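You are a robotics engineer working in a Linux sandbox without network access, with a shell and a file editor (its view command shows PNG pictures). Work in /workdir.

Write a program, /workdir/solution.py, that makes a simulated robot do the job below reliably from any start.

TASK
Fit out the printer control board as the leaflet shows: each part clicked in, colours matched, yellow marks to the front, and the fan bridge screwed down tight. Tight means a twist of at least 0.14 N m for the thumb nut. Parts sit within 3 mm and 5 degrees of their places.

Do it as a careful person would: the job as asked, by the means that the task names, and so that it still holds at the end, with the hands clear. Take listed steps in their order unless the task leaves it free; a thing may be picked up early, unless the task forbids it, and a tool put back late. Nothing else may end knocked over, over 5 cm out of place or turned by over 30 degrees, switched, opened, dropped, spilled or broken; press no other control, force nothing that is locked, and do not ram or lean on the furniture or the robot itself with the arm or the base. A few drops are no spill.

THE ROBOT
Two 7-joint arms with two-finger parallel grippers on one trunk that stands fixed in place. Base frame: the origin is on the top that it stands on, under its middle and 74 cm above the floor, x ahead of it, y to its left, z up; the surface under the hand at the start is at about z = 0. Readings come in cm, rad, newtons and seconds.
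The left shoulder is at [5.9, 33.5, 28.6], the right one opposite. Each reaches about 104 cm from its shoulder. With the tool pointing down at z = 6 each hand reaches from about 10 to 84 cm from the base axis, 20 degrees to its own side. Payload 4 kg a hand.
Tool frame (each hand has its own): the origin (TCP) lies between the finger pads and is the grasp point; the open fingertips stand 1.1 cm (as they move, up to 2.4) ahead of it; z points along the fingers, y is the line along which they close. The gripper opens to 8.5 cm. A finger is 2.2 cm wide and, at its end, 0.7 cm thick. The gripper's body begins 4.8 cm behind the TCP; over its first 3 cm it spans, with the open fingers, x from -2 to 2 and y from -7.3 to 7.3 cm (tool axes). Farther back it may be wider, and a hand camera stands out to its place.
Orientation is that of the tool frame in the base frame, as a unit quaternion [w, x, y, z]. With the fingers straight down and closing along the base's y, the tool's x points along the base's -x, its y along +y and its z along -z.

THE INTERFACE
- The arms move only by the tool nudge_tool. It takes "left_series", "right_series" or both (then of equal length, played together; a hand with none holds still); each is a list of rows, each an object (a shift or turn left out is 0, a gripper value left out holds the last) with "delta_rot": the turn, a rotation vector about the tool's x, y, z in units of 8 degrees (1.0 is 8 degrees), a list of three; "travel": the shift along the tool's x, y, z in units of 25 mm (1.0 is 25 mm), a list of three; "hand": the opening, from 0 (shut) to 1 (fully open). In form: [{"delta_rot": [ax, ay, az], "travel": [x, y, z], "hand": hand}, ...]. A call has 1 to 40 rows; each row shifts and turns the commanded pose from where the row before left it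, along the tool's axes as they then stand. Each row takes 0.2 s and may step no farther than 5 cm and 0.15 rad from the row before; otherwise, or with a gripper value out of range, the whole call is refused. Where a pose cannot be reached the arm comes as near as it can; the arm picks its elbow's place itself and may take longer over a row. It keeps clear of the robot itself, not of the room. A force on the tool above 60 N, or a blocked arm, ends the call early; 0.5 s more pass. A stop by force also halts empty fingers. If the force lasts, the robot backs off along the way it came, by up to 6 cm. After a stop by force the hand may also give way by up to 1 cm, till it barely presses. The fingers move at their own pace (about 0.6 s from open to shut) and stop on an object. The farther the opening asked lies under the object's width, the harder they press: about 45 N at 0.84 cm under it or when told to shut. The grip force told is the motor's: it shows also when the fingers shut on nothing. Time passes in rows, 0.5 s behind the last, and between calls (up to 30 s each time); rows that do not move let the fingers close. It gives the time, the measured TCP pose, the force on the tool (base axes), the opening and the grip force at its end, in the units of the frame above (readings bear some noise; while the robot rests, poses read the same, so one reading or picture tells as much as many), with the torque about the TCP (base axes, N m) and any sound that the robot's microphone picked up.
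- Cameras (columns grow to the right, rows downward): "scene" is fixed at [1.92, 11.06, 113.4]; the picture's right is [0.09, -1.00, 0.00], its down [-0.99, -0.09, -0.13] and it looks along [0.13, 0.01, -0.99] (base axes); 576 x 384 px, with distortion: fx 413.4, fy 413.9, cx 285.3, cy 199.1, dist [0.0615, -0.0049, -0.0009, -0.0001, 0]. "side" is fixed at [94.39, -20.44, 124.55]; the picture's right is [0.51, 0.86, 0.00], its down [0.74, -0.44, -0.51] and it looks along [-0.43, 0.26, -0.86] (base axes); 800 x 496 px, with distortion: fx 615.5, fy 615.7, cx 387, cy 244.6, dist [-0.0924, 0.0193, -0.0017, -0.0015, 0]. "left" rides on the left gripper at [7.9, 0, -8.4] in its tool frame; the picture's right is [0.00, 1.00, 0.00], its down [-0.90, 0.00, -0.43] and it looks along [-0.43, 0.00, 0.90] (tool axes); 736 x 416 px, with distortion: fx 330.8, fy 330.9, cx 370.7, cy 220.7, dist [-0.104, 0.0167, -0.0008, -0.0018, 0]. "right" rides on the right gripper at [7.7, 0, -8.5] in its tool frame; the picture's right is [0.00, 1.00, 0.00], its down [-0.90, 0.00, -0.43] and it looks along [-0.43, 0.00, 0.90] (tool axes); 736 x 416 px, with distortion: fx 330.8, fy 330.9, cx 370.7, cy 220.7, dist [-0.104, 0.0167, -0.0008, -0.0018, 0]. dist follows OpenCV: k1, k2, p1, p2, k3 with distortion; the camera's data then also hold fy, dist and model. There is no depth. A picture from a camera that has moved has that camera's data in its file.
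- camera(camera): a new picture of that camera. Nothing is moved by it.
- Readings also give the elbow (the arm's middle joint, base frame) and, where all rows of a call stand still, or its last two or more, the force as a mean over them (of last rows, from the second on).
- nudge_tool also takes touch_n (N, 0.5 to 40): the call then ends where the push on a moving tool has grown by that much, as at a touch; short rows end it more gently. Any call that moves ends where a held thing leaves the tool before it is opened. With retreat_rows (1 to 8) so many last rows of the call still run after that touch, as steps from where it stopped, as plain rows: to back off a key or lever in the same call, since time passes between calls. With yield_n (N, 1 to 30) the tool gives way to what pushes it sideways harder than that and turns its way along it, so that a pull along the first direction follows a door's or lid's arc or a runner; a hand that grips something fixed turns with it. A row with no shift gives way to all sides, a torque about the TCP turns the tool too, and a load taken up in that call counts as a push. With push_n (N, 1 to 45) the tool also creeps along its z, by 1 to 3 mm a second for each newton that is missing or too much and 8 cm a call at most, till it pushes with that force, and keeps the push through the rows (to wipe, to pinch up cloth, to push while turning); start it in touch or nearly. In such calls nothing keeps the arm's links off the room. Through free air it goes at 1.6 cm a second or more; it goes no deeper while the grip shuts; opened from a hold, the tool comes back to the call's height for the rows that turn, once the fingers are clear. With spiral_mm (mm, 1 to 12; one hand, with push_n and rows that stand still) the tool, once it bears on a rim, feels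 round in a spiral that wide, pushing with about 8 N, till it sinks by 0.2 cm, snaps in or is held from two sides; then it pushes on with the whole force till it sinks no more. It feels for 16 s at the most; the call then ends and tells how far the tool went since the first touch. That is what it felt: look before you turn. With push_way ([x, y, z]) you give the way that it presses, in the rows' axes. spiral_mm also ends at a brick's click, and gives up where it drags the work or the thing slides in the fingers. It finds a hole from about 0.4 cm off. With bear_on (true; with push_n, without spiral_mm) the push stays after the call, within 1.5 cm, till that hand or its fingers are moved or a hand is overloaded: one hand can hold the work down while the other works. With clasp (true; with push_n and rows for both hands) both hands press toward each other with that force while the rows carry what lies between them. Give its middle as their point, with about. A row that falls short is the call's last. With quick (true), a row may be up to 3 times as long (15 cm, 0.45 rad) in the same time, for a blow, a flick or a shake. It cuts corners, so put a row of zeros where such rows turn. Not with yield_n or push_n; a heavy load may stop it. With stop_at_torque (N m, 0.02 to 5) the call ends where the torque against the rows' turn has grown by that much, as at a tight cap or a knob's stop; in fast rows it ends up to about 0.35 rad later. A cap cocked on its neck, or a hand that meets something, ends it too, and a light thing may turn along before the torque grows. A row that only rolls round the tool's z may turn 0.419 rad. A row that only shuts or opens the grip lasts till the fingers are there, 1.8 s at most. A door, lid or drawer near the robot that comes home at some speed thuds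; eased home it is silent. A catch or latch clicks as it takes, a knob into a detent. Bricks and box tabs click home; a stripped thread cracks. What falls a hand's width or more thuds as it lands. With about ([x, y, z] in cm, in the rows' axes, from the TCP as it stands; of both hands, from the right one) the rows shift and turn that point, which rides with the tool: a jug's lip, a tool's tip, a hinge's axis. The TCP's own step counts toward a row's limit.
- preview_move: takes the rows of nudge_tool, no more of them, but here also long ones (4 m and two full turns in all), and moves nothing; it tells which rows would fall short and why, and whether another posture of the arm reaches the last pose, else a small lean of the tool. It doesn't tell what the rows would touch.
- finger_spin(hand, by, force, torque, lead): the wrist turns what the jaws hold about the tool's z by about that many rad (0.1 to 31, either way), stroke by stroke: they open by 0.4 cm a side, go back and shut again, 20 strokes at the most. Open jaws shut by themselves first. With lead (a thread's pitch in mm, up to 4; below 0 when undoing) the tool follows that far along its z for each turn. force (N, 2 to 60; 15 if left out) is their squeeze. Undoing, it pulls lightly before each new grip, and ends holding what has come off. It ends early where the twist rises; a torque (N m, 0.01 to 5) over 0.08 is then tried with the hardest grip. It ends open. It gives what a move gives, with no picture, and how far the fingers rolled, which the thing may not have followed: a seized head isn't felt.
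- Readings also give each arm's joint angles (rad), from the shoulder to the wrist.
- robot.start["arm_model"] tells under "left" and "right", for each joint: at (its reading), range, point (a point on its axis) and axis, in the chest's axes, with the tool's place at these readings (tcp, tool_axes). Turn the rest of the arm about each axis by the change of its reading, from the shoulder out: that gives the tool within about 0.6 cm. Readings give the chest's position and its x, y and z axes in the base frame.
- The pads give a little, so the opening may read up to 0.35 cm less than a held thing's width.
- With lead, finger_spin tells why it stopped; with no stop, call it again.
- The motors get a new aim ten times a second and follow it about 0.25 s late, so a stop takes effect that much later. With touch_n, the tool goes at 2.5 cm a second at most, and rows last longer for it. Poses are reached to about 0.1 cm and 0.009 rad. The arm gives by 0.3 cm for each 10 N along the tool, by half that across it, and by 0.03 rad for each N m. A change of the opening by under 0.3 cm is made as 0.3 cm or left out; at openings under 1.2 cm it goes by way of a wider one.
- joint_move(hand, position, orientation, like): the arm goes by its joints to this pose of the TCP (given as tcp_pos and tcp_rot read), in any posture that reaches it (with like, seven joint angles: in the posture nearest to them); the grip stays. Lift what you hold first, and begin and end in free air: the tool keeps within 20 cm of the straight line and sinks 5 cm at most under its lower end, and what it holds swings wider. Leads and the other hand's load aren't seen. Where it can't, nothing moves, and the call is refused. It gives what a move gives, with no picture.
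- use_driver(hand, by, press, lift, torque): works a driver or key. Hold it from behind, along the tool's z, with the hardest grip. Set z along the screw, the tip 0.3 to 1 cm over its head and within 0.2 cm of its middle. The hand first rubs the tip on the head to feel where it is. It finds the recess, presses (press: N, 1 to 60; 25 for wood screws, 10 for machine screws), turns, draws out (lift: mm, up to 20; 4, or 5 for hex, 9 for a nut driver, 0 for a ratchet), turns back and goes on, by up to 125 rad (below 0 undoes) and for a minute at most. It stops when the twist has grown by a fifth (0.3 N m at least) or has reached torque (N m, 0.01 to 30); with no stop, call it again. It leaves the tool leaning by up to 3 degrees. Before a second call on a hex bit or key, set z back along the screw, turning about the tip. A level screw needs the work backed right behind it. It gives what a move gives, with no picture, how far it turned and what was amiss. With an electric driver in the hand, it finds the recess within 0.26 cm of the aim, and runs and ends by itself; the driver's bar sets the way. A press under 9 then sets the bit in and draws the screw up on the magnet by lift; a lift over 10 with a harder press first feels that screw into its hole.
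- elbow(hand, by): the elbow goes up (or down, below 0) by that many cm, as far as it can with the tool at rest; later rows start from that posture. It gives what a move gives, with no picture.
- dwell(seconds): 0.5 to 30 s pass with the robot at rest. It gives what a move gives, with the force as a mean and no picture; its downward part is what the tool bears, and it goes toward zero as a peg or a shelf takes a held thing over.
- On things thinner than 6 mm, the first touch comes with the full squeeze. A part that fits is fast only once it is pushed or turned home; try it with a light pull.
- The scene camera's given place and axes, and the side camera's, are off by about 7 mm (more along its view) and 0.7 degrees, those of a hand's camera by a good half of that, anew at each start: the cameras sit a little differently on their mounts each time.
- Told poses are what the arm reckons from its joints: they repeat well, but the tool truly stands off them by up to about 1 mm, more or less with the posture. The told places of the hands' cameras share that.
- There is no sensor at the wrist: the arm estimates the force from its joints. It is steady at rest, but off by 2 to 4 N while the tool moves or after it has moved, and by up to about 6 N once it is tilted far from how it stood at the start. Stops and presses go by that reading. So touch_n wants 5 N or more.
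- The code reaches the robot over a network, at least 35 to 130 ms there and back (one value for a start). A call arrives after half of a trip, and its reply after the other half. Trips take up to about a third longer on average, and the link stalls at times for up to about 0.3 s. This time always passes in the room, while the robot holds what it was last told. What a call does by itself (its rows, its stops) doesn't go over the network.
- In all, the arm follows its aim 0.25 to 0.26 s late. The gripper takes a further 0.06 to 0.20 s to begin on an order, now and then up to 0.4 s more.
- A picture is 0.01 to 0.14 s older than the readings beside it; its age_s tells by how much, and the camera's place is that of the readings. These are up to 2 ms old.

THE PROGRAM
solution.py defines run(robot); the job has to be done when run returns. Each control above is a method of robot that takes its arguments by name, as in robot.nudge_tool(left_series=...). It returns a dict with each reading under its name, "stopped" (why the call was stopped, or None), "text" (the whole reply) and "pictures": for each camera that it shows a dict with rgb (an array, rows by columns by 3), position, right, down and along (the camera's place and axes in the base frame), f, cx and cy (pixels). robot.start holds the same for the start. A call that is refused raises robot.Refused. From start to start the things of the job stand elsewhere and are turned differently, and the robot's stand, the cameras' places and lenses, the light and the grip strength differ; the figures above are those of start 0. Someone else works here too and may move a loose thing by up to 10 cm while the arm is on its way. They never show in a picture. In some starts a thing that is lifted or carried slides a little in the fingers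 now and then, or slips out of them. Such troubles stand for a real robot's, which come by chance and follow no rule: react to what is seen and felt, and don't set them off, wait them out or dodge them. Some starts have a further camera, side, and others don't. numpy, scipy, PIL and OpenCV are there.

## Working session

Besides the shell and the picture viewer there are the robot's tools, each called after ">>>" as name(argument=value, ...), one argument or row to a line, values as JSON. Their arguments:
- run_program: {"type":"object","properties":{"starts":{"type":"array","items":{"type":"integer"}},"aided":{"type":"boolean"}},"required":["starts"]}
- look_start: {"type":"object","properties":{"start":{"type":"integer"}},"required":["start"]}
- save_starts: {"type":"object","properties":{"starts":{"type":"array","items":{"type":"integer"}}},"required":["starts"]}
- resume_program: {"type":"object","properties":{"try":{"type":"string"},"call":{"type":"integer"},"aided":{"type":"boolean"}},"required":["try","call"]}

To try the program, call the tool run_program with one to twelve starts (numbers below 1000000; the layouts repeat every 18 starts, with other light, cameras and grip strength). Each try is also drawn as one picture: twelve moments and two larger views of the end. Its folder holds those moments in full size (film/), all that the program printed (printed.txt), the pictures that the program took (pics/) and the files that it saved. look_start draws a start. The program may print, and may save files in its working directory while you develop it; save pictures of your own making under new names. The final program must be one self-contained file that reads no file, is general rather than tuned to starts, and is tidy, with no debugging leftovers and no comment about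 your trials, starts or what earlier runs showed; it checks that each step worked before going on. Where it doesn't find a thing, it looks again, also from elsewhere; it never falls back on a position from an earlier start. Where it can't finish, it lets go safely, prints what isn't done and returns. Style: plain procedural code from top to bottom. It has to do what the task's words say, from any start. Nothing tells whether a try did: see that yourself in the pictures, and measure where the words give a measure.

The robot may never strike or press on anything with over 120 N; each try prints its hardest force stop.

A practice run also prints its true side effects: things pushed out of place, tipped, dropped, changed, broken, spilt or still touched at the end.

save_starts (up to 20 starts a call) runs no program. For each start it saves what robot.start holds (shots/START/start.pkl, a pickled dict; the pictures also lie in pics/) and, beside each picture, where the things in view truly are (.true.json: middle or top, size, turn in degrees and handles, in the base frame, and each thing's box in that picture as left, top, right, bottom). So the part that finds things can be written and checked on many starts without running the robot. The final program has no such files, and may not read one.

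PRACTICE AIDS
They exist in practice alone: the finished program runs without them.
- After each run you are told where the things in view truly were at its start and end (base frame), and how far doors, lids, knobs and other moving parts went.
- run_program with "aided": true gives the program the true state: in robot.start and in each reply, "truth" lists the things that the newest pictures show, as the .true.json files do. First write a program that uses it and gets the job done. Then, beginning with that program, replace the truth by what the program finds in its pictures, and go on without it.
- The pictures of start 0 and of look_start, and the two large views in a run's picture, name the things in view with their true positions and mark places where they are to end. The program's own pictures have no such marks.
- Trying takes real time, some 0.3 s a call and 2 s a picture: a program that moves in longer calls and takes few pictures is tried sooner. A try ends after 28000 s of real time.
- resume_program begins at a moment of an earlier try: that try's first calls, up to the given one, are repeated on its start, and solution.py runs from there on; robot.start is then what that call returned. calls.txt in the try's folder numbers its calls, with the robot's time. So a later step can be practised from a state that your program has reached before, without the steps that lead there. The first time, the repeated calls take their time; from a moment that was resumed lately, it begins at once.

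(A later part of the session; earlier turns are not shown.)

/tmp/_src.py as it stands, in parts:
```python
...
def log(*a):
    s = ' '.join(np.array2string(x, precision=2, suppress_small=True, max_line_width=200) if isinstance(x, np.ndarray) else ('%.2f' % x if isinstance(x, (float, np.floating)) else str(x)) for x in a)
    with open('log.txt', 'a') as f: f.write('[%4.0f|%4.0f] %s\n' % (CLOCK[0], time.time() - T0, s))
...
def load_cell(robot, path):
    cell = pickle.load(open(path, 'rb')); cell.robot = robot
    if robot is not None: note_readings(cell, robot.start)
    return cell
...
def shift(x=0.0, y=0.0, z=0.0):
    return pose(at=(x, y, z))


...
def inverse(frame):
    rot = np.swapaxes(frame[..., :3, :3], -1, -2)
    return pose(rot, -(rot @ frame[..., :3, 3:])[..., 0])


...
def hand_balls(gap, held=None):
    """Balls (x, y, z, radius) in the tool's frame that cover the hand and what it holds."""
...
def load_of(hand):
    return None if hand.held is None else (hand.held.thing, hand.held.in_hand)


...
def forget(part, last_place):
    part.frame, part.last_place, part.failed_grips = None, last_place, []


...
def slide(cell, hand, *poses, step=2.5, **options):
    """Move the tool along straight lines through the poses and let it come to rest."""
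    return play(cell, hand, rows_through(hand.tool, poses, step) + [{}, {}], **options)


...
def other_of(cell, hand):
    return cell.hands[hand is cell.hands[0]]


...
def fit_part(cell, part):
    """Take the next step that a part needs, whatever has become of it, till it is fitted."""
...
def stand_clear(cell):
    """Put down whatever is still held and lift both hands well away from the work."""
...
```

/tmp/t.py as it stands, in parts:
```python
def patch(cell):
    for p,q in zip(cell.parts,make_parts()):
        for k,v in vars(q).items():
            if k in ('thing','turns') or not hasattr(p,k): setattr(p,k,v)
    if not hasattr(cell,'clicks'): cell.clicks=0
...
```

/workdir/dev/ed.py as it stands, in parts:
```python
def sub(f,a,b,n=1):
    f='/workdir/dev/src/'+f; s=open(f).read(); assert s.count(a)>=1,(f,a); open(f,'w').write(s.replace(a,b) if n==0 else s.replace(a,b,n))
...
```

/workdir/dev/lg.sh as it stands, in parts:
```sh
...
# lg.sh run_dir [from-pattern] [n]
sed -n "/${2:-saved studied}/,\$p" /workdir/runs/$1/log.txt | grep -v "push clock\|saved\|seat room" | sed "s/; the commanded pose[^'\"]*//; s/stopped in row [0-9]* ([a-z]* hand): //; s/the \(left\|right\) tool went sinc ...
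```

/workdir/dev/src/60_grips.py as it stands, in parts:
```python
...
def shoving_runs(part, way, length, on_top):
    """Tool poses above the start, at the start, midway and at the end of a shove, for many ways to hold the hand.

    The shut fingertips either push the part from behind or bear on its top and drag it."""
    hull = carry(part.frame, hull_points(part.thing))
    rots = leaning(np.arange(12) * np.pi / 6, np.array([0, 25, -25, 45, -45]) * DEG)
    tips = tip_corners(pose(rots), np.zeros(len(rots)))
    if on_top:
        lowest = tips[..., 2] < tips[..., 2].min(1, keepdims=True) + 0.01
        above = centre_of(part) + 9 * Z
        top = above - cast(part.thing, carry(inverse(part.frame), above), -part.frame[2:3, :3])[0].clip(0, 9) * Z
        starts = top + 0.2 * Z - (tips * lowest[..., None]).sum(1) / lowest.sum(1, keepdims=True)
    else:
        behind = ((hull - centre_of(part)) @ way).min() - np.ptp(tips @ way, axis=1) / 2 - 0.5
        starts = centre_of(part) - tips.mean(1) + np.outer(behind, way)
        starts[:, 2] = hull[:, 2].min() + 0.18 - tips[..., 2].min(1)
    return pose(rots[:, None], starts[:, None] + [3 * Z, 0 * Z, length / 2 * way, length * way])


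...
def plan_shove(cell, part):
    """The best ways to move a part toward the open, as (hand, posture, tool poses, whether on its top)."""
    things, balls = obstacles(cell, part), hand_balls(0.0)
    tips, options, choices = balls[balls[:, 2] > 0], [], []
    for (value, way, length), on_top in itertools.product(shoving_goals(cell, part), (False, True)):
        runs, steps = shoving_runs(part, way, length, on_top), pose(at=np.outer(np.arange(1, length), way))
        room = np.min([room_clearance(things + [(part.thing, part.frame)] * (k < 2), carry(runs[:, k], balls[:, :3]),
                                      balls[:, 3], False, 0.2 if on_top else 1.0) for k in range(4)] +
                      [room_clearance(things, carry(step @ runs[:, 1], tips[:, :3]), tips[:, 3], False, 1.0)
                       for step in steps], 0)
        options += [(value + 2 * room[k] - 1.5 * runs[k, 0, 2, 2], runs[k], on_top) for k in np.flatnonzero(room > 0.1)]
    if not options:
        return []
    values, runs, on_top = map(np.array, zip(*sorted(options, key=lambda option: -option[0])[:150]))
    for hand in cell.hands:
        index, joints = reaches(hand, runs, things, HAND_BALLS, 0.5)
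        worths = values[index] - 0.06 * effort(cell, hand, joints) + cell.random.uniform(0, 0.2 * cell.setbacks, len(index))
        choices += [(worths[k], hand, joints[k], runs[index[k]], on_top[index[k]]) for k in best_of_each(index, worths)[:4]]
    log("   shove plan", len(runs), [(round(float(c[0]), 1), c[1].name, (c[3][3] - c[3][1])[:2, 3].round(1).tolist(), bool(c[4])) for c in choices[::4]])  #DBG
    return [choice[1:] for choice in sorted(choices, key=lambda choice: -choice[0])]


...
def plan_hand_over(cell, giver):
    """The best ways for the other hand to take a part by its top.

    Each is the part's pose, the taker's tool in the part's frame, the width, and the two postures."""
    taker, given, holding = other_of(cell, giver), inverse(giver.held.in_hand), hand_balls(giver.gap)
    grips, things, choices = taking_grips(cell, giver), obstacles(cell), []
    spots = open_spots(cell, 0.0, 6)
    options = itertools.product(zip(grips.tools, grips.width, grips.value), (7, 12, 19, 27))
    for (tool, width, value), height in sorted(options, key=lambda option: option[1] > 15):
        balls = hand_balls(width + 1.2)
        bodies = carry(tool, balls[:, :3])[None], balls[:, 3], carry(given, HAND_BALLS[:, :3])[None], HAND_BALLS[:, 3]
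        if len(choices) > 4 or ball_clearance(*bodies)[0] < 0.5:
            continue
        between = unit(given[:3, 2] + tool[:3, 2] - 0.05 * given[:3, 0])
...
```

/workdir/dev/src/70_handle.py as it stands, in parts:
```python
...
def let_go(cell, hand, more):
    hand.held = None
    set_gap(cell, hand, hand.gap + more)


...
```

```bash
cd /workdir/dev; export OMP_NUM_THREADS=1; cat > /tmp/e.py <<'E'
from ed import *
sub('60_grips.py','''        options += [(value + 2 * room[k] - 1.5 * runs[k, 0, 2, 2], runs[k], on_top) for k in np.flatnonzero(room > 0.1)]''',
'''        values = value + 2 * room - 1.5 * runs[:, 0, 2, 2] - 4 * on_top
        options += [(values[k], runs[k], on_top) for k in np.flatnonzero(room > 0.1)]''')
sub('60_grips.py','0.2 if on_top else 1.0)','1.0)')
sub('60_grips.py','''The shut fingertips either push the part from behind or bear on its top and drag it."""''','''The shut fingertips either push the part from behind or, less surely, bear on its top and drag it."""''')
sub('60_grips.py','''    taker, given, holding = other_of(cell, giver), inverse(giver.held.in_hand), hand_balls(giver.gap)
''','''    taker, given = other_of(cell, giver), inverse(giver.held.in_hand)
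    holding = hand_balls(giver.gap, load_of(giver))
''')
E
PYTHONPATH=.:$PYTHONPATH python3 /tmp/e.py; awk '$2>823 && $2<829' ../runs/024_start36/calls.txt; cat > /tmp/tx.py <<'E'
def run(robot):
    cell=load_cell(robot,'/workdir/runs/024_start36/one.pkl'); patch(cell)
    h=cell.hands[1]; p=cell.parts[14]
    let_go(cell,h,1.0); slide(cell,h,shift(z=4)@h.tool); forget(p,h.tool[:3,3]*[1,1,0])
    fit_part(cell,p)
    stand_clear(cell); log('END',[p.name for p in cell.parts if p.fitted])
E
cat t_util.py /tmp/tx.py > /tmp/t.py; python3 build.py /tmp/t.py; (python3 chain.py 14 1 6 13 17 2 4 12 > /tmp/chain.txt 2>&1 &)
```

```text
396 823.6 s nudge_tool
397 824.8 s dwell
398 826.3 s nudge_tool
399 828.1 s nudge_tool
400 828.3 s preview_move
2605 lines
```

>>> resume_program(
  try="024_start36",
  call=398,
  aided=true,
)

```text
start 36: the program ran to its end; ended at 1050 s after 36 calls; force stops 0; side effects: none; picture: runs/025_start36/film.png
truly, at the start (base frame, cm): orange spacer middle [9.9, -9.0, 1.7], turned -46.0 degrees; orange spacer middle [35.5, -29.7, 1.7], turned -54.0 degrees; fan bridge middle [51.7, -19.7, 1.0], turned -174.0 degrees; purple stepper driver middle [28.7, 39.9, 0.7], turned -85.0 degrees; red stepper driver middle [22.5, 31.4, 0.7], turned 31.0 degrees; blue stepper driver middle [23.6, 53.4, 0.7], turned 174.0 degrees; white stepper driver middle [42.2, 58.7, 0.7], turned 171.0 degrees; processor module middle [43.0, 34.4, 0.7], turned 71.0 degrees; black relay middle [19.3, 37.4, 0.8], turned 89.0 degrees; red fuse middle [41.2, -5.7, 0.2], turned -112.0 degrees; blue fuse middle [24.1, 10.4, 0.2], turned -107.0 degrees; green terminal block middle [20.1, -7.3, 0.7], turned -75.0 degrees; orange terminal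 block middle [21.4, 4.9, 0.7], turned 142.0 degrees; thumb nut middle [28.1, -19.1, 1.3], turned -165.0 degrees; thumb nut middle [12.1, -16.1, 0.7], turned 65.0 degrees; leaflet middle [58.5, 14.9, 13.3], turned -89.0 degrees
truly, at the end (base frame, cm): orange spacer middle [39.1, 4.8, 3.3], turned -90.0 degrees; orange spacer middle [39.1, 23.2, 3.3], turned -9.0 degrees; fan bridge middle [39.2, 14.0, 5.7], turned -90.0 degrees; purple stepper driver middle [28.7, 39.9, 0.7], turned -85.0 degrees; red stepper driver middle [22.5, 31.4, 0.7], turned 31.0 degrees; blue stepper driver middle [23.6, 53.4, 0.7], turned 174.0 degrees; white stepper driver middle [42.2, 58.7, 0.7], turned 171.0 degrees; processor module middle [43.0, 34.4, 0.7], turned 71.0 degrees; black relay middle [19.7, 38.3, 0.8], turned 89.0 degrees; red fuse middle [51.4, -25.1, 1.0], turned -125.0 degrees; blue fuse middle [24.1, 10.4, 0.2], turned -107.0 degrees; green terminal block middle [20.1, -7.3, 0.7], turned -75.0 degrees; orange terminal block middle [21.4, 4.9, 0.7], turned 142.0 degrees; thumb nut middle [39.1, 4.8, 6.0], turned -178.0 degrees; thumb nut middle [39.1, 23.2, 6.0], turned 130.0 degrees; leaflet middle [58.5, 14.9, 13.3], turned -89.0 degrees
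```

```bash
cd /workdir/runs; d=$(ls -d 0*_start36 | tail -1); cat $d/log.txt | grep -v "saved" | sed "s/; the commanded pose[^'\"]*//" | cut -c1-200; cat /tmp/chain.txt
```

```text
[ 829| 607] ==== right thumb nut
[ 829| 607]    search right thumb nut [39.49  4.91  0.  ]
[ 834| 616]    on stud? 1.68 0.60 [-0.03 -0.03 -0.01]
[ 840| 624]    looked right 2 [39.16  4.87  6.59] tilt 3.98 colours 2.14 edges 0.70
[ 840| 631]    pick plan right value 9.32 hold 0.80 bite 0.91 direct 4.99 pass 0.00 w 2.15 3.25 lean 3.98 jaw [1. 0. 0.] way [-0. -0. -1.] 8
[ 851| 638]    before grip [ 0.02 -0.01 -0.  ] 2.55 0.75
[ 856| 640]    grip right 2.04 for 2.15
[ 860| 642]    grip right 2.04 for 2.15
[ 910| 678]    reply {'fingers rolled': 12.566, 'strokes': 5}
[ 967| 716]    reply {'fingers rolled': 12.566, 'strokes': 6}
[1032| 769]    reply {'stopped': 'the twist at the wrist rose to the torque asked for', 'fingers rolled': 11.868, 'strokes': 7}
[1043| 777]    reply {'stopped': 'the twist at the wrist rose to the torque asked for', 'fingers rolled': 0.035, 'strokes': 2}
[1050| 782] END ['left spacer', 'right spacer', 'fan bridge', 'left thumb nut', 'right thumb nut']
[1050| 782] cpu 14.89
14 lh0.8g2 lh0.8g2 lh0.8g2 lh0.8g3 lh0.8g2 lg2 rh0.5g1 rh0.5g1 rh0.5g2 r42Dlg2 l r r l rh0.8 67s
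1 l41h0.8g2 lh0.8g2 N lh0.8g3 l41Drg2 lDrg2 rDlh0.5g1 rDlh0.5g1 lh1.0g2 lh1.0^g2 r r r rh0.8^ l 50s
6 rh0.8g2 lh0.8g2 lh0.8g2 lh0.8g3 lh0.6g2 lg2 lh0.5g1 rh0.5g1 lh1.0g2 rh1.0g1 r42h0.0^ l r r l 45s
13 l55Drg2 rh0.8g2 l55h0.8^g2 lh0.8g3 l42Drg2 lDrg2 lh0.5g1 r42g9 lh1.0g2 lh1.0g1 r l r r lh0.7^ 53s
17 lh0.8g2 rh0.8g2 lh0.8g2 lh0.8g3 l42h0.5^g2 rg2 r42Dlh0.5g1 lh0.5g1 lh1.0g2 l42Drg2 r r r r rh0.8 57s
2 lh0.8g2 lh0.8g2 rh0.8g2 lh0.8g3 rh0.8g2 lg- r42Drg1 rh0.5g1 rh1.0g2 lDr55g3 r r r lh0.7^ lh0.7^ 53s
4 l54Drg2 rh0.8g2 lh0.8g2 rh0.8g3 lh0.8g2 lDrg2 rh0.5g1 lh0.5g1 r42Drg2 lh1.0^g1 r l l lh0.7^ lh0.7^ 57s
12 lh0.8g2 lh0.8g2 lh0.8g2 rh0.8g3 lh0.8g2 l41Drg2 lh0.5g1 lDlh0.5g1 lh1.0g2 rh1.0g1 r l r r lh0.7^ 51s
```

```bash
cd /workdir/runs; f(){ grep -v "saved\|reply" | cut -c7-190; }; awk '/==== red fuse/{f=1} /==== blue fuse/{f=0} f' 019_start125/log.txt | f | head -34; echo; awk '/==== relay/{f=1} /==== proc/{f=0} f' 019_start121/log.txt | f | head -40; echo;  awk '/==== purple/{f=1} /==== red st/{f=0} f' 019_start123/log.txt | f | head -30; grep calibrate 019_start123/log.txt | cut -c1-400
```

```text
1343] ==== red fuse
1358]    looked right 2 [ 9.81 -1.55  0.21] tilt 86.68 colours 4.39 edges 0.89
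1359]    pick plan right value 1.98 hold 0.29 bite 0.34 direct -0.00 pass -0.00 w 1.91 3.01 lean 42.00 jaw [-1.  0. -0.] way [0.   0.78 0.62] 8
1373]    before grip [-0.07 -0.07 -0.  ] 1.69 0.78
1377]    grip right 1.87 for 1.91
1384]    in hand [-0.06  0.    0.  ] [ 0.02  0.15 -0.01] colours 1.30 edges 0.34 [2.51 1.19]
1384]    hand-over plan bite [] w [] [] 0
1394]    set down [ 31.63 -26.07   0.23]
1408]    looked right 2 [ 31.65 -26.05   0.21] tilt 86.68 colours 3.37 edges 0.92
1409]    pick plan right value 3.55 hold 0.58 bite 0.37 direct 0.00 pass -0.00 w 1.91 3.01 lean 0.00 jaw [1. 0. 0.] way [ 0.   -1.   -0.06] 8
1415]    before grip [-0.05  0.03  0.  ] 4.51 0.90
1420]    grip right 1.87 for 1.91
1424]    in hand [0.08 0.   0.  ] [ 0.01  0.02 -0.02] colours 2.79 edges 0.45 [4.16 3.46]
1425]    hand-over plan bite [] w [] [] 0
1430]    set down [ 46.85 -23.04   0.17]
1452]    looked right 2 [ 46.83 -23.05   0.21] tilt 86.68 colours 4.13 edges 0.86
1453]    pick plan right value 4.06 hold 0.58 bite 0.37 direct 0.00 pass -0.00 w 1.91 3.01 lean 0.00 jaw [1. 0. 0.] way [ 0.   -1.   -0.06] 8
1459]    before grip [-0.04  0.02  0.  ] 4.49 0.95
1463]    grip right 1.87 for 1.91
1468]    in hand [ 0.05 -0.    0.  ] [-0.02  0.02  0.03] colours 2.54 edges 0.56 [4.07 3.35]
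1468]    hand-over plan bite [] w [] [] 0
1474]    set down [ 46.74 -23.03   0.18]
1487]    looked right 2 [ 46.74 -22.99   0.21] tilt 86.68 colours 4.36 edges 0.82
1489]    pick plan right value 3.91 hold 0.58 bite 0.37 direct 0.00 pass -0.00 w 1.91 3.01 lean 0.00 jaw [1. 0. 0.] way [ 0.   -1.   -0.06] 8
1496]    before grip [-0.04 -0.03  0.  ] 4.57 0.95
1501]    grip right 1.87 for 1.91
1507]    in hand [ 0.06 -0.    0.  ] [-0.01  0.09  0.01] colours 2.62 edges 0.59 [4.2  3.62]
1507]    hand-over plan bite [] w [] [] 0
1516]    set down [ 46.75 -23.02   0.24]
1531]    looked right 2 [ 46.75 -23.02   0.21] tilt 86.68 colours 3.64 edges 0.93
1532]    pick plan right value 4.79 hold 0.58 bite 0.37 direct 0.00 pass -0.00 w 1.91 3.01 lean 0.00 jaw [1. 0. 0.] way [ 0.   -1.   -0.06] 8
1541]    before grip [-0.02  0.01  0.  ] 4.55 0.94
1549]    grip right 1.87 for 1.91
1555]    in hand [0.06 0.   0.  ] [-0.01  0.01  0.02] colours 2.96 edges 0.47 [4.36 3.65]

1159] ==== relay
1164]       no route right True [ 4.   -0.39]
1180]    looked right 2 [13.98 27.61  0.79] tilt 90.00 colours 2.93 edges 0.94
1184]    pick plan left value 2.66 hold 1.09 bite 1.09 direct 0.00 pass 0.00 w 1.99 3.09 lean 42.00 jaw [0. 1. 0.] way [-0.74  0.   -0.67] 8
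1206]    before grip [-0.02 -0.12 -0.  ] 1.69 0.99
1212]    grip left 2.01 for 1.99
1217]    in hand [-0.13 -0.   -0.  ] [ 0.    0.2  -0.02] colours 1.30 edges 0.70 [3.05 2.24]
1217]    hand-over plan bite [] w [] [] 0
1228]    set down [ 32.15 -28.88   1.17]
1256]    looked right 2 [ 32.19 -28.92   1.12] tilt 0.00 colours 1.64 edges 1.00
1259]    pick plan right value 9.00 hold 1.15 bite 0.67 direct 4.99 pass 0.00 w 1.58 2.68 lean 0.00 jaw [1. 0. 0.] way [-0. -0. -1.] 8
1267]    before grip [ 0.01 -0.03  0.  ] 2.07 0.98
1272]    grip right 1.58 for 1.58
1278]    in hand [-0.05 -0.   -0.  ] [ 0.01 -0.18 -0.02] colours 2.19 edges 0.98 [4.36 2.11]
1289]    board seen [ 0.01 -0.03  0.01] [0.   0.   0.04] 0.61
1292]    SLIPPED Slipped()
1292]    search relay [23.87 13.88  0.  ]
1314]    candidate relay 1.71 [24.26 16.38  2.67] 
1314]    candidate relay 1.66 [33.72 10.38  1.18] spare
1327]    looked left 2 [24.59 16.14  3.96] tilt 162.96 colours 1.99 edges 0.40
1335]    pick plan right value 6.15 hold 0.85 bite 0.45 direct -0.00 pass 2.66 w 1.99 3.09 lean 17.62 jaw [-0. -1. -0.] way [-0.01  0.    1.  ] 8
1352]    before grip [-0.    0.13  0.  ] 1.17 0.36
1356]    grip right 1.68 for 1.99
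1361]    in hand [-0.2 -0.  -0. ] [-0.01 -0.04 -0.01] colours 1.85 edges 0.26 [2.93 2.24]
1365]    hand-over plan bite [0.85 0.85 0.85] w [1.99 1.99 1.58] [5.64 5.64 5.64] 25 [37.95 -5.98 19.63] tip z [0.   0.   0.73] jaw [ 0. -1.  0.]
1395]    offered [-0.1  -0.16  0.28] [-0.06 -0.15 -0.23] colours 0.52 edges 0.48 [1.94 1.21 0.99 1.18 1.77]
1400]    grip left 1.58 for 1.99
1410]    hand-over plan bite [0.85 0.85 0.85] w [1.99 1.99 1.58] [5.64 5.64 5.64] 25 [37.95 -5.98 19.63] tip z [0.   0.   0.73] jaw [ 0. -1.  0.]
1424]    offered [-0.17 -0.12  0.35] [ 0.05 -0.21 -0.07] colours 0.37 edges 0.40 [1.67 0.93 0.75 1.06 1.05]
1434]    grip left 1.58 for 1.99
1441]    hand-over plan bite [0.85 0.85 0.85] w [1.99 1.99 1.58] [5.64 5.64 5.64] 25 [37.95 -5.98 19.63] tip z [0.   0.   0.73] jaw [ 0. -1.  0.]
1457]    offered [-0.14 -0.14  0.28] [ 0.04 -0.29 -0.14] colours 0.32 edges 0.45 [1.7  1.   0.84 1.1  1.07]
1465]    grip left 1.58 for 1.99
1473]    hand-over plan bite [0.85 0.85 0.85] w [1.99 1.99 1.58] [5.64 5.64 5.64] 25 [37.95 -5.98 19.63] tip z [0.   0.   0.73] jaw [ 0. -1.  0.]
1489]    offered [-0.15 -0.12  0.34] [ 0.16 -0.17 -0.14] colours 0.39 edges 0.39 [1.68 1.04 0.76 1.03 1.05]
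1499]    grip left 1.58 for 1.99
1517]    set down [ 50.01 -11.03   1.49]
1532]    looked right 2 [ 48.16 -10.99   1.  ] tilt 90.00 colours 2.33 edges 0.64
1534]    pick plan right value 7.79 hold 0.81 bite 1.75 direct 0.00 pass 2.66 w 1.58 2.68 lean 0.00 jaw [-1. -0. -0.] way [ 0.  1. -0.] 8
1547]    before grip [-0.05 -0.07  0.  ] 2.75 0.97

 423] ==== purple stepper driver
 460]    looked left 2 [15.51 23.95  0.71] tilt 103.09 colours 2.75 edges 0.78
 463]    pick plan right value 4.80 hold 0.55 bite 1.39 direct 0.00 pass 2.36 w 2.04 3.14 lean 13.00 jaw [0. 1. 0.] way [-1.  0.  0.] 8
 477]    before grip [-0.04  0.11  0.  ] 2.76 0.71
 481]    grip right 2.03 for 2.04
 491]    in hand [-0.03 -0.09  0.  ] [-0.03 -0.39 -0.37] colours 2.82 edges 0.92 [4.89 4.2 ]
 491]    hand-over plan bite [0.79 0.73 0.73] w [1.2  0.92 0.92] [6.02 5.51 5.51] 25 [36.14 16.76  5.73] tip z [0.   0.25 0.89] jaw [ 0. -1.  0.]
 528]    offered [-0.33  0.16  0.36] [ 0.18 -0.61 -0.13] colours 1.39 edges 0.20 [2.39 1.88 0.95 0.88 1.  ]
 533]    hand-over plan bite [0.55 0.55 0.55] w [1.2  0.92 0.92] [5.08 4.79 4.79] 25 [33.13 28.56  5.27] tip z [0.   0.25 1.13] jaw [ 0. -1.  0.]
 560]    offered [ 0.42  0.02 -0.17] [-0.17 -0.02  0.07] colours 1.72 edges 0.32 [2.91 1.94 1.   1.04 1.29]
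 563]    hand-over plan bite [0.79 0.85 0.85] w [1.2  0.92 0.92] [6.13 5.57 5.57] 25 [33.38 28.69  5.62] tip z [0.   0.25 0.89] jaw [ 0. -1.  0.]
 574]    offered [-0.47 -0.04  0.22] [ 0.28 -0.49 -0.31] colours 1.57 edges 0.23 [2.62 2.1  1.14 1.07 1.19]
 578]    hand-over plan bite [0.43 0.55 0.55] w [1.2  0.92 0.92] [4.94 4.71 4.71] 25 [33.11 28.57  5.21] tip z [0.   0.25 1.25] jaw [ 0. -1.  0.]
 597]    offered [-0.42 -0.03  0.24] [-0.03 -0.17  0.01] colours 1.23 edges 0.35 [2.46 2.32 1.16 1.03 1.38]
 611]    set down [23.59  9.91  0.55]
 627]    looked right 2 [24.51  9.84  0.71] tilt 103.09 colours 3.07 edges 0.51
 629]    pick plan right value 6.06 hold 0.55 bite 1.39 direct 0.00 pass 2.66 w 2.04 3.14 lean 13.00 jaw [-0. -1. -0.] way [-1.  0.  0.] 8
 643]    before grip [-0.12  0.26 -0.  ] 1.99 0.90
 649]    grip right 2.03 for 2.04
 654]    in hand [ 0.07 -0.01  0.  ] [-0.08  0.12  0.09] colours 2.34 edges 0.72 [4.12 3.62]
 654]    hand-over plan bite [0.73 0.67 0.67] w [1.2  0.92 0.92] [5.68 5.3  5.3 ] 25 [33.04 28.6   5.54] tip z [0.   0.25 0.95] jaw [ 0. -1.  0.]
 671]    offered [ 0.17 -0.02  0.3 ] [-0.1   1.18 -0.28] colours 1.32 edges 0.19 [2.3  1.43 0.94 0.93 1.07]
 682]    grip left 1.20 for 1.20
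 691]    in hand [-0.11  0.01 -0.01] [-0.    0.42  0.01] colours 1.38 edges 0.94 [3.5  2.86]
 701]    board seen [ 0.01 -0.11  0.01] [-0.    0.   -0.39] 0.79
 707]       push 8 {} sank 0.49 [-3.   2.7  9.2]
 707]    gauge 0.07 at [-8.   1.9  0.6]
 713]       push 7 {} sank 0.71 [-0.2  1.7  1.4]
 715]       push 13 {} sank 0.09 [-2.6  4.6 13.7]
 717]       push 19 {} sank 0.11 [-2.9  4.3 17.8]
[  82| 167] calibrate 14 14 8 [ 0.08 -0.35  0.36  0.    0.01 -0.    0.02 -0.18 -0.16 -0.01  0.01  0.   -0.16 -0.2   0.    0.    0.    0.01] [0.4, 3.7, 0.4, 0.3, 3.7, 1.9, 0.4, 0.5, 0.7, 3.7, 1.1, 3.1, 5.4, 2.7] [0.7, 0.7, 0.6, 2.4, 2.3, 0.7, 0.6, 2.3]
```

```bash
cd /workdir/dev; rm -rf /tmp/src_025; cp -r src /tmp/src_025; wc -l src/*; cat build.py; ls /workdir; ls /workdir/dev
```

```text
    12 src/00_head.py
    31 src/05_dbg.py
   124 src/10_geometry.py
    26 src/19_table.py
    49 src/20_paints.py
    45 src/21_models.py
    54 src/22_parts.py
    55 src/30_camera.py
   130 src/31_edges.py
    98 src/32_regions.py
   150 src/33_find.py
   132 src/34_locate.py
   126 src/35_scene.py
   175 src/40_arm.py
   292 src/41_moves.py
    41 src/42_cell.py
   168 src/50_look.py
   377 src/60_grips.py
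   222 src/70_handle.py
   251 src/80_fit.py
    25 src/90_run.py
  2583 total
import glob,sys,re
def source(debug=True,upto='99'):
    out=[]
    for f in sorted(glob.glob('/workdir/dev/src/*.py')):
        n=f.split('/')[-1]
        if n[:2]>upto: continue
        if 'dbg' in n and not debug: continue
        for l in open(f):
            if '#DBG' in l and not debug: continue
            out.append(l)
    return ''.join(out)
WRAP='''
_run = run
def run(robot):
    try: _run(robot)
    except Exception:
        import traceback; log(traceback.format_exc()); print('CRASH', traceback.format_exc().splitlines()[-1][:150])
    log('cpu', time.process_time())
'''
if __name__=='__main__':
    a=sys.argv[1:]
    s=source('final' not in a)
    for x in a:
        if x.endswith('.py'): s+='\n'+open(x).read()
    if 'final' not in a: s+=WRAP
    open('/workdir/solution.py','w').write(s)
    compile(s,'solution.py','exec'); print(len(s.splitlines()),'lines')
dev
pics
runs
shots
solution.py
start0
viz
boot.pkl
boot.py
boot0.pkl
build.py
cal.pkl
cal1.py
cal2.py
cal_all.py
cam0.py
cands.pkl
chain.py
chain2.py
chain3.py
colours.pkl
colours.py
ed.py
endtruth.py
errs.py
errs2.py
fitboard.py
fitboard2.py
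fitdims.py
fitfinger.py
fitfinger2.py
fitfurn.py
fits.py
furn.pkl
furn2.py
inh.py
inh2.py
inh3.py
ins.sh
kin_test.py
lg.sh
lib.py
mkfits.py
mont.py
nut1.py
nut2.py
plan1.py
q.py
scene1.py
scene2.py
scene3.py
sfm.py
show.py
show11.py
slides.py
src
summ.py
t_body.py
t_collect.py
t_full.py
t_motion.py
t_nut.py
t_part.py
t_press.py
t_probe.py
t_settle.py
t_study.py
t_util.py
tones.py
truth.pkl
```

```bash
cd /workdir/dev; cat src/00_head.py src/05_dbg.py src/10_geometry.py src/19_table.py; cat t_full.py
```

```text
"""Fit out the printer control board with two arms and their hand cameras.

Lengths are in cm, angles in rad, and poses are 4 x 4 matrices in the base frame unless their
name says otherwise. A part's own z points up and its yellow mark to -y once it is fitted.
"""
import itertools
from types import SimpleNamespace as Record

import cv2
import numpy as np
from scipy.spatial import ConvexHull
from scipy.spatial.transform import Rotation
import pickle, time, os
T0 = time.time(); LOG = []; CLOCK = [0.0]
def log(*a):
    s = ' '.join(np.array2string(x, precision=2, suppress_small=True, max_line_width=200) if isinstance(x, np.ndarray) else ('%.2f' % x if isinstance(x, (float, np.floating)) else str(x)) for x in a)
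    with open('log.txt', 'a') as f: f.write('[%4.0f|%4.0f] %s\n' % (CLOCK[0], time.time() - T0, s))
def log_reply(cell, reply):
    if 'clock' in reply: CLOCK[0] = reply['clock']
    extra = {k: v for k, v in reply.items() if not any(k.endswith(e) for e in ('_tcp_pos', '_tcp_rot', '_contact_force', '_wrist_torque', '_finger_gap', '_gripper_force', 'joint angles', '_elbow')) and k not in ('text', 'clock', 'chest position', 'chest axes', 'truth', 'pictures', 'arm_model') and 'joints allow' not in k and 'mean force' not in k and not k.startswith('stopped in') and v}
    if extra: log('   reply', extra)
    if reply.get('truth'): cell.truth = reply['truth']
def dump(name, obj):
    with open('dump.pkl', 'ab') as f: pickle.dump((name, CLOCK[0], obj), f)
def packview(v):
    d = dict(vars(v)); d['mount'] = v.mount.copy()
    d['hiders'] = [(dict(vars(t), cache={}), f) for t, f in v.hiders]; d.pop('cache', None)
    return d
def save_cell(cell, name):
    def plain(o, memo={}):
        return o
    robot = cell.robot; cell.robot = None
    seeds = [(h.__dict__.pop('seeds', None), h.__dict__.pop('seed_tools', None)) for h in cell.hands]
    with open(name + '.pkl', 'wb') as f: pickle.dump(cell, f)
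    cell.robot = robot
    for h, (a, b) in zip(cell.hands, seeds):
        if a is not None: h.seeds, h.seed_tools = a, b
    log('saved', name, 'calls', CALLS[0])
def load_cell(robot, path):
    cell = pickle.load(open(path, 'rb')); cell.robot = robot
    if robot is not None: note_readings(cell, robot.start)
    return cell
CALLS = [0]


# ---------------------------------------------------------------- geometry

X, Y, Z = np.eye(3)
DEG = np.pi / 180
DOWN = np.diag([-1.0, 1.0, -1.0])


def unit(v):
    return v / np.maximum(np.linalg.norm(v, axis=-1, keepdims=True), 1e-12)


def turn(vector):
    """Rotation matrices for one rotation vector or many."""
    vector = np.array(vector, float)
    return Rotation.from_rotvec(vector.reshape(-1, 3)).as_matrix().reshape(vector.shape + (3,))


def turn_vector(rot):
    return Rotation.from_matrix(rot.reshape(-1, 3, 3)).as_rotvec().reshape(rot.shape[:-1])


def angle_between(a, b):
    return np.arccos(np.clip(((a * b).sum((-1, -2)) - 1) / 2, -1, 1))


def pose(rot=np.eye(3), at=(0, 0, 0)):
    rot, at = np.asarray(rot), np.asarray(at)
    result = np.zeros(np.broadcast_shapes(rot.shape[:-2], at.shape[:-1]) + (4, 4))
    result[..., :3, :3], result[..., :3, 3], result[..., 3, 3] = rot, at, 1
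    return result


def shift(x=0.0, y=0.0, z=0.0):
    return pose(at=(x, y, z))


def twist(six):
    return pose(turn(six[..., 3:6]), six[..., :3])


def inverse(frame):
    rot = np.swapaxes(frame[..., :3, :3], -1, -2)
    return pose(rot, -(rot @ frame[..., :3, 3:])[..., 0])


def carry(frame, points):
    """Points given in a frame, in the axes that the frame stands in."""
    if frame.ndim == 2:
        return points @ frame[:3, :3].T + frame[:3, 3]
    return points @ np.swapaxes(frame[..., :3, :3], -1, -2) + frame[..., None, :3, 3]


def sphere_points(count):
    k = np.arange(count) + 0.5
    z = 1 - 2 * k / count
    return np.stack([np.sqrt(1 - z * z) * np.cos(2.39996 * k), np.sqrt(1 - z * z) * np.sin(2.39996 * k), z], 1)


def box(paint, x, y, low, high, width, depth):
    return paint, (x, y, (low + high) / 2), (width / 2, depth / 2, (high - low) / 2), False


def rod(paint, x, y, low, high, diameter):
    return paint, (x, y, (low + high) / 2), (diameter / 2, diameter / 2, (high - low) / 2), True


def shape(solids):
    """A rigid thing made of upright boxes and rods, each in one paint."""
    paint, middle, half, is_round = zip(*solids)
    return Record(paint=np.array([PAINT_NAMES.index(p) for p in paint]), middle=np.array(middle, float),
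                  half=np.array(half, float), round=np.array(is_round), cache={})


def is_ring(thing):
    return thing.round.all()


def is_reversible(thing):
    """Whether a thing is the same upside down."""
    return is_ring(thing) and np.ptp(thing.middle[:, 2]) < 0.01


def bounds(thing):
    return (thing.middle - thing.half).min(0), (thing.middle + thing.half).max(0)


def cast(thing, origin, rays):
    """How far each ray goes till it meets the thing, and the solid that it meets (-1 for none)."""
    start = (origin[..., None, :] - thing.middle).astype(np.float32)
    way = np.where(np.abs(rays) < 1e-7, 1e-7, rays)[:, None, :].astype(np.float32)
    half = thing.half.astype(np.float32)
    centre = [-start[..., k] / way[..., k] for k in range(3)]
    spread = [half[:, k] / np.abs(way[..., k]) for k in range(3)]
    near = np.maximum(centre[0] - spread[0], centre[1] - spread[1])
    far = np.minimum(centre[0] + spread[0], centre[1] + spread[1])
    if thing.round.any():
        ox, oy, dx, dy = start[..., thing.round, 0], start[..., thing.round, 1], way[..., 0], way[..., 1]
        flat = dx * dx + dy * dy
        chord = (flat * half[thing.round, 0] ** 2 - (ox * dy - oy * dx) ** 2) / flat ** 2
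        chord = np.sign(chord) * np.sqrt(np.abs(chord))
        near[:, thing.round] = -(ox * dx + oy * dy) / flat - chord
        far[:, thing.round] = -(ox * dx + oy * dy) / flat + chord
    near, far = np.maximum(near, centre[2] - spread[2]), np.minimum(far, centre[2] + spread[2])
    near = np.where((near <= far) & (far > 0), near, np.inf)
    reach = near.min(1)
    return reach, np.where(np.isfinite(reach), near.argmin(1), -1)


def distance_to(thing, points):
    """Signed distance from points in the thing's frame to its surface."""
    offset = np.abs(points[:, None, :].astype(np.float32) - thing.middle.astype(np.float32))
    x, y, z = (offset[..., k] - thing.half[:, k].astype(np.float32) for k in range(3))
    if thing.round.any():
        x[:, thing.round] = np.hypot(offset[:, thing.round, 0], offset[:, thing.round, 1]) - thing.half[thing.round, 0]
        y[:, thing.round] = -9
    outside = np.sqrt(np.maximum(x, 0) ** 2 + np.maximum(y, 0) ** 2 + np.maximum(z, 0) ** 2)
    return (outside + np.minimum(np.maximum(np.maximum(x, y), z), 0)).min(1)


def cell_middles(half, step):
    count = max(1, int(round(2 * half / step)))
    return (np.arange(count) + 0.5) / count * 2 - 1


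# ---------------------------------------------------------------- what things look like

# Each paint in four tones from shade to glare: red, green, blue and its two spreads in hue (per cent).
PAINTS = {
    "wood": ((98, 74, 45, 3, 6), (130, 101, 65, 3, 5), (174, 140, 95, 3, 3), (197, 168, 120, 3, 3)),
    "black": ((2, 1, 1, 16, 6), (12, 10, 8, 16, 16), (31, 27, 25, 10, 15), (72, 66, 61, 9, 21)),
    "white": ((94, 89, 80, 5, 5), (140, 137, 128, 5, 5), (208, 211, 207, 5, 5), (230, 238, 239, 5, 5)),
    "metal": ((75, 72, 68, 7, 10), (113, 113, 112, 5, 5), (186, 186, 184, 5, 5), (247, 262, 277, 5, 5)),
    "grey": ((49, 47, 44, 5, 5), (62, 62, 60, 5, 5), (83, 84, 85, 5, 5), (119, 119, 119, 5, 5)),
    "board": ((4, 41, 11, 15, 7), (10, 58, 22, 17, 7), (32, 77, 41, 14, 7), (164, 188, 174, 6, 5)),
    "yellow": ((76, 49, 8, 8, 31), (117, 86, 24, 5, 26), (222, 198, 70, 5, 11), (248, 224, 92, 5, 6)),
    "brass": ((73, 40, 3, 9, 28), (104, 71, 15, 9, 22), (177, 135, 43, 5, 10), (261, 242, 112, 5, 11)),
    "red": ((41, 3, 2, 21, 11), (83, 16, 12, 34, 16), (145, 41, 39, 19, 7), (202, 104, 101, 15, 7)),
    "blue": ((5, 8, 30, 18, 19), (18, 28, 63, 31, 27), (45, 68, 131, 15, 12), (92, 111, 172, 6, 7)),
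    "purple": ((14, 4, 16, 13, 20), (37, 17, 47, 11, 29), (77, 49, 110, 8, 17), (117, 93, 140, 5, 9)),
    "green": ((9, 32, 4, 36, 18), (21, 63, 22, 33, 9), (49, 119, 56, 11, 6), (71, 142, 78, 7, 5)),
    "orange": ((80, 23, 3, 9, 15), (116, 43, 9, 6, 13), (169, 80, 33, 5, 15), (215, 124, 67, 5, 6)),
    "teal": ((27, 82, 81, 23, 5), (34, 99, 99, 18, 5), (50, 120, 118, 10, 5), (68, 138, 136, 7, 5)),
    "navy": ((11, 11, 17, 9, 14), (19, 20, 28, 5, 15), (38, 37, 45, 6, 12), (79, 78, 85, 5, 20)),
    "pale": ((72, 49, 21, 3, 6), (111, 87, 54, 3, 6), (185, 159, 111, 3, 3), (211, 189, 139, 3, 3)),
    "paper": ((71, 68, 56, 8, 6), (112, 105, 92, 6, 5), (175, 164, 148, 5, 5), (194, 189, 178, 5, 5)),
    "hole": ((6, 0, 0, 19, 5), (17, 3, 1, 33, 11), (41, 9, 1, 37, 25), (63, 55, 51, 17, 20)),
    "pins": ((29, 13, 2, 15, 17), (56, 36, 13, 6, 25), (118, 88, 42, 5, 18), (218, 190, 107, 5, 9)),
}
def run(robot):
    cell=make_cell(robot); study_table(cell); save_cell(cell,'studied')
    for part in cell.parts:
        try: ok=fit_part(cell,part)
        except Exception:
            import traceback; log('CRASH',traceback.format_exc()); ok=False
        if not ok:
            log('GAVE UP',part.name)
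            for h in cell.hands:
                if h.held is not None: set_down(cell,h)
            if on_studs(part) and 'nut' not in part.name: break
        save_cell(cell,'after_%d'%cell.parts.index(part))
    stand_clear(cell)
    log('END',[p.name for p in cell.parts if not p.fitted]); print('undone',[p.name for p in cell.parts if not p.fitted])
```

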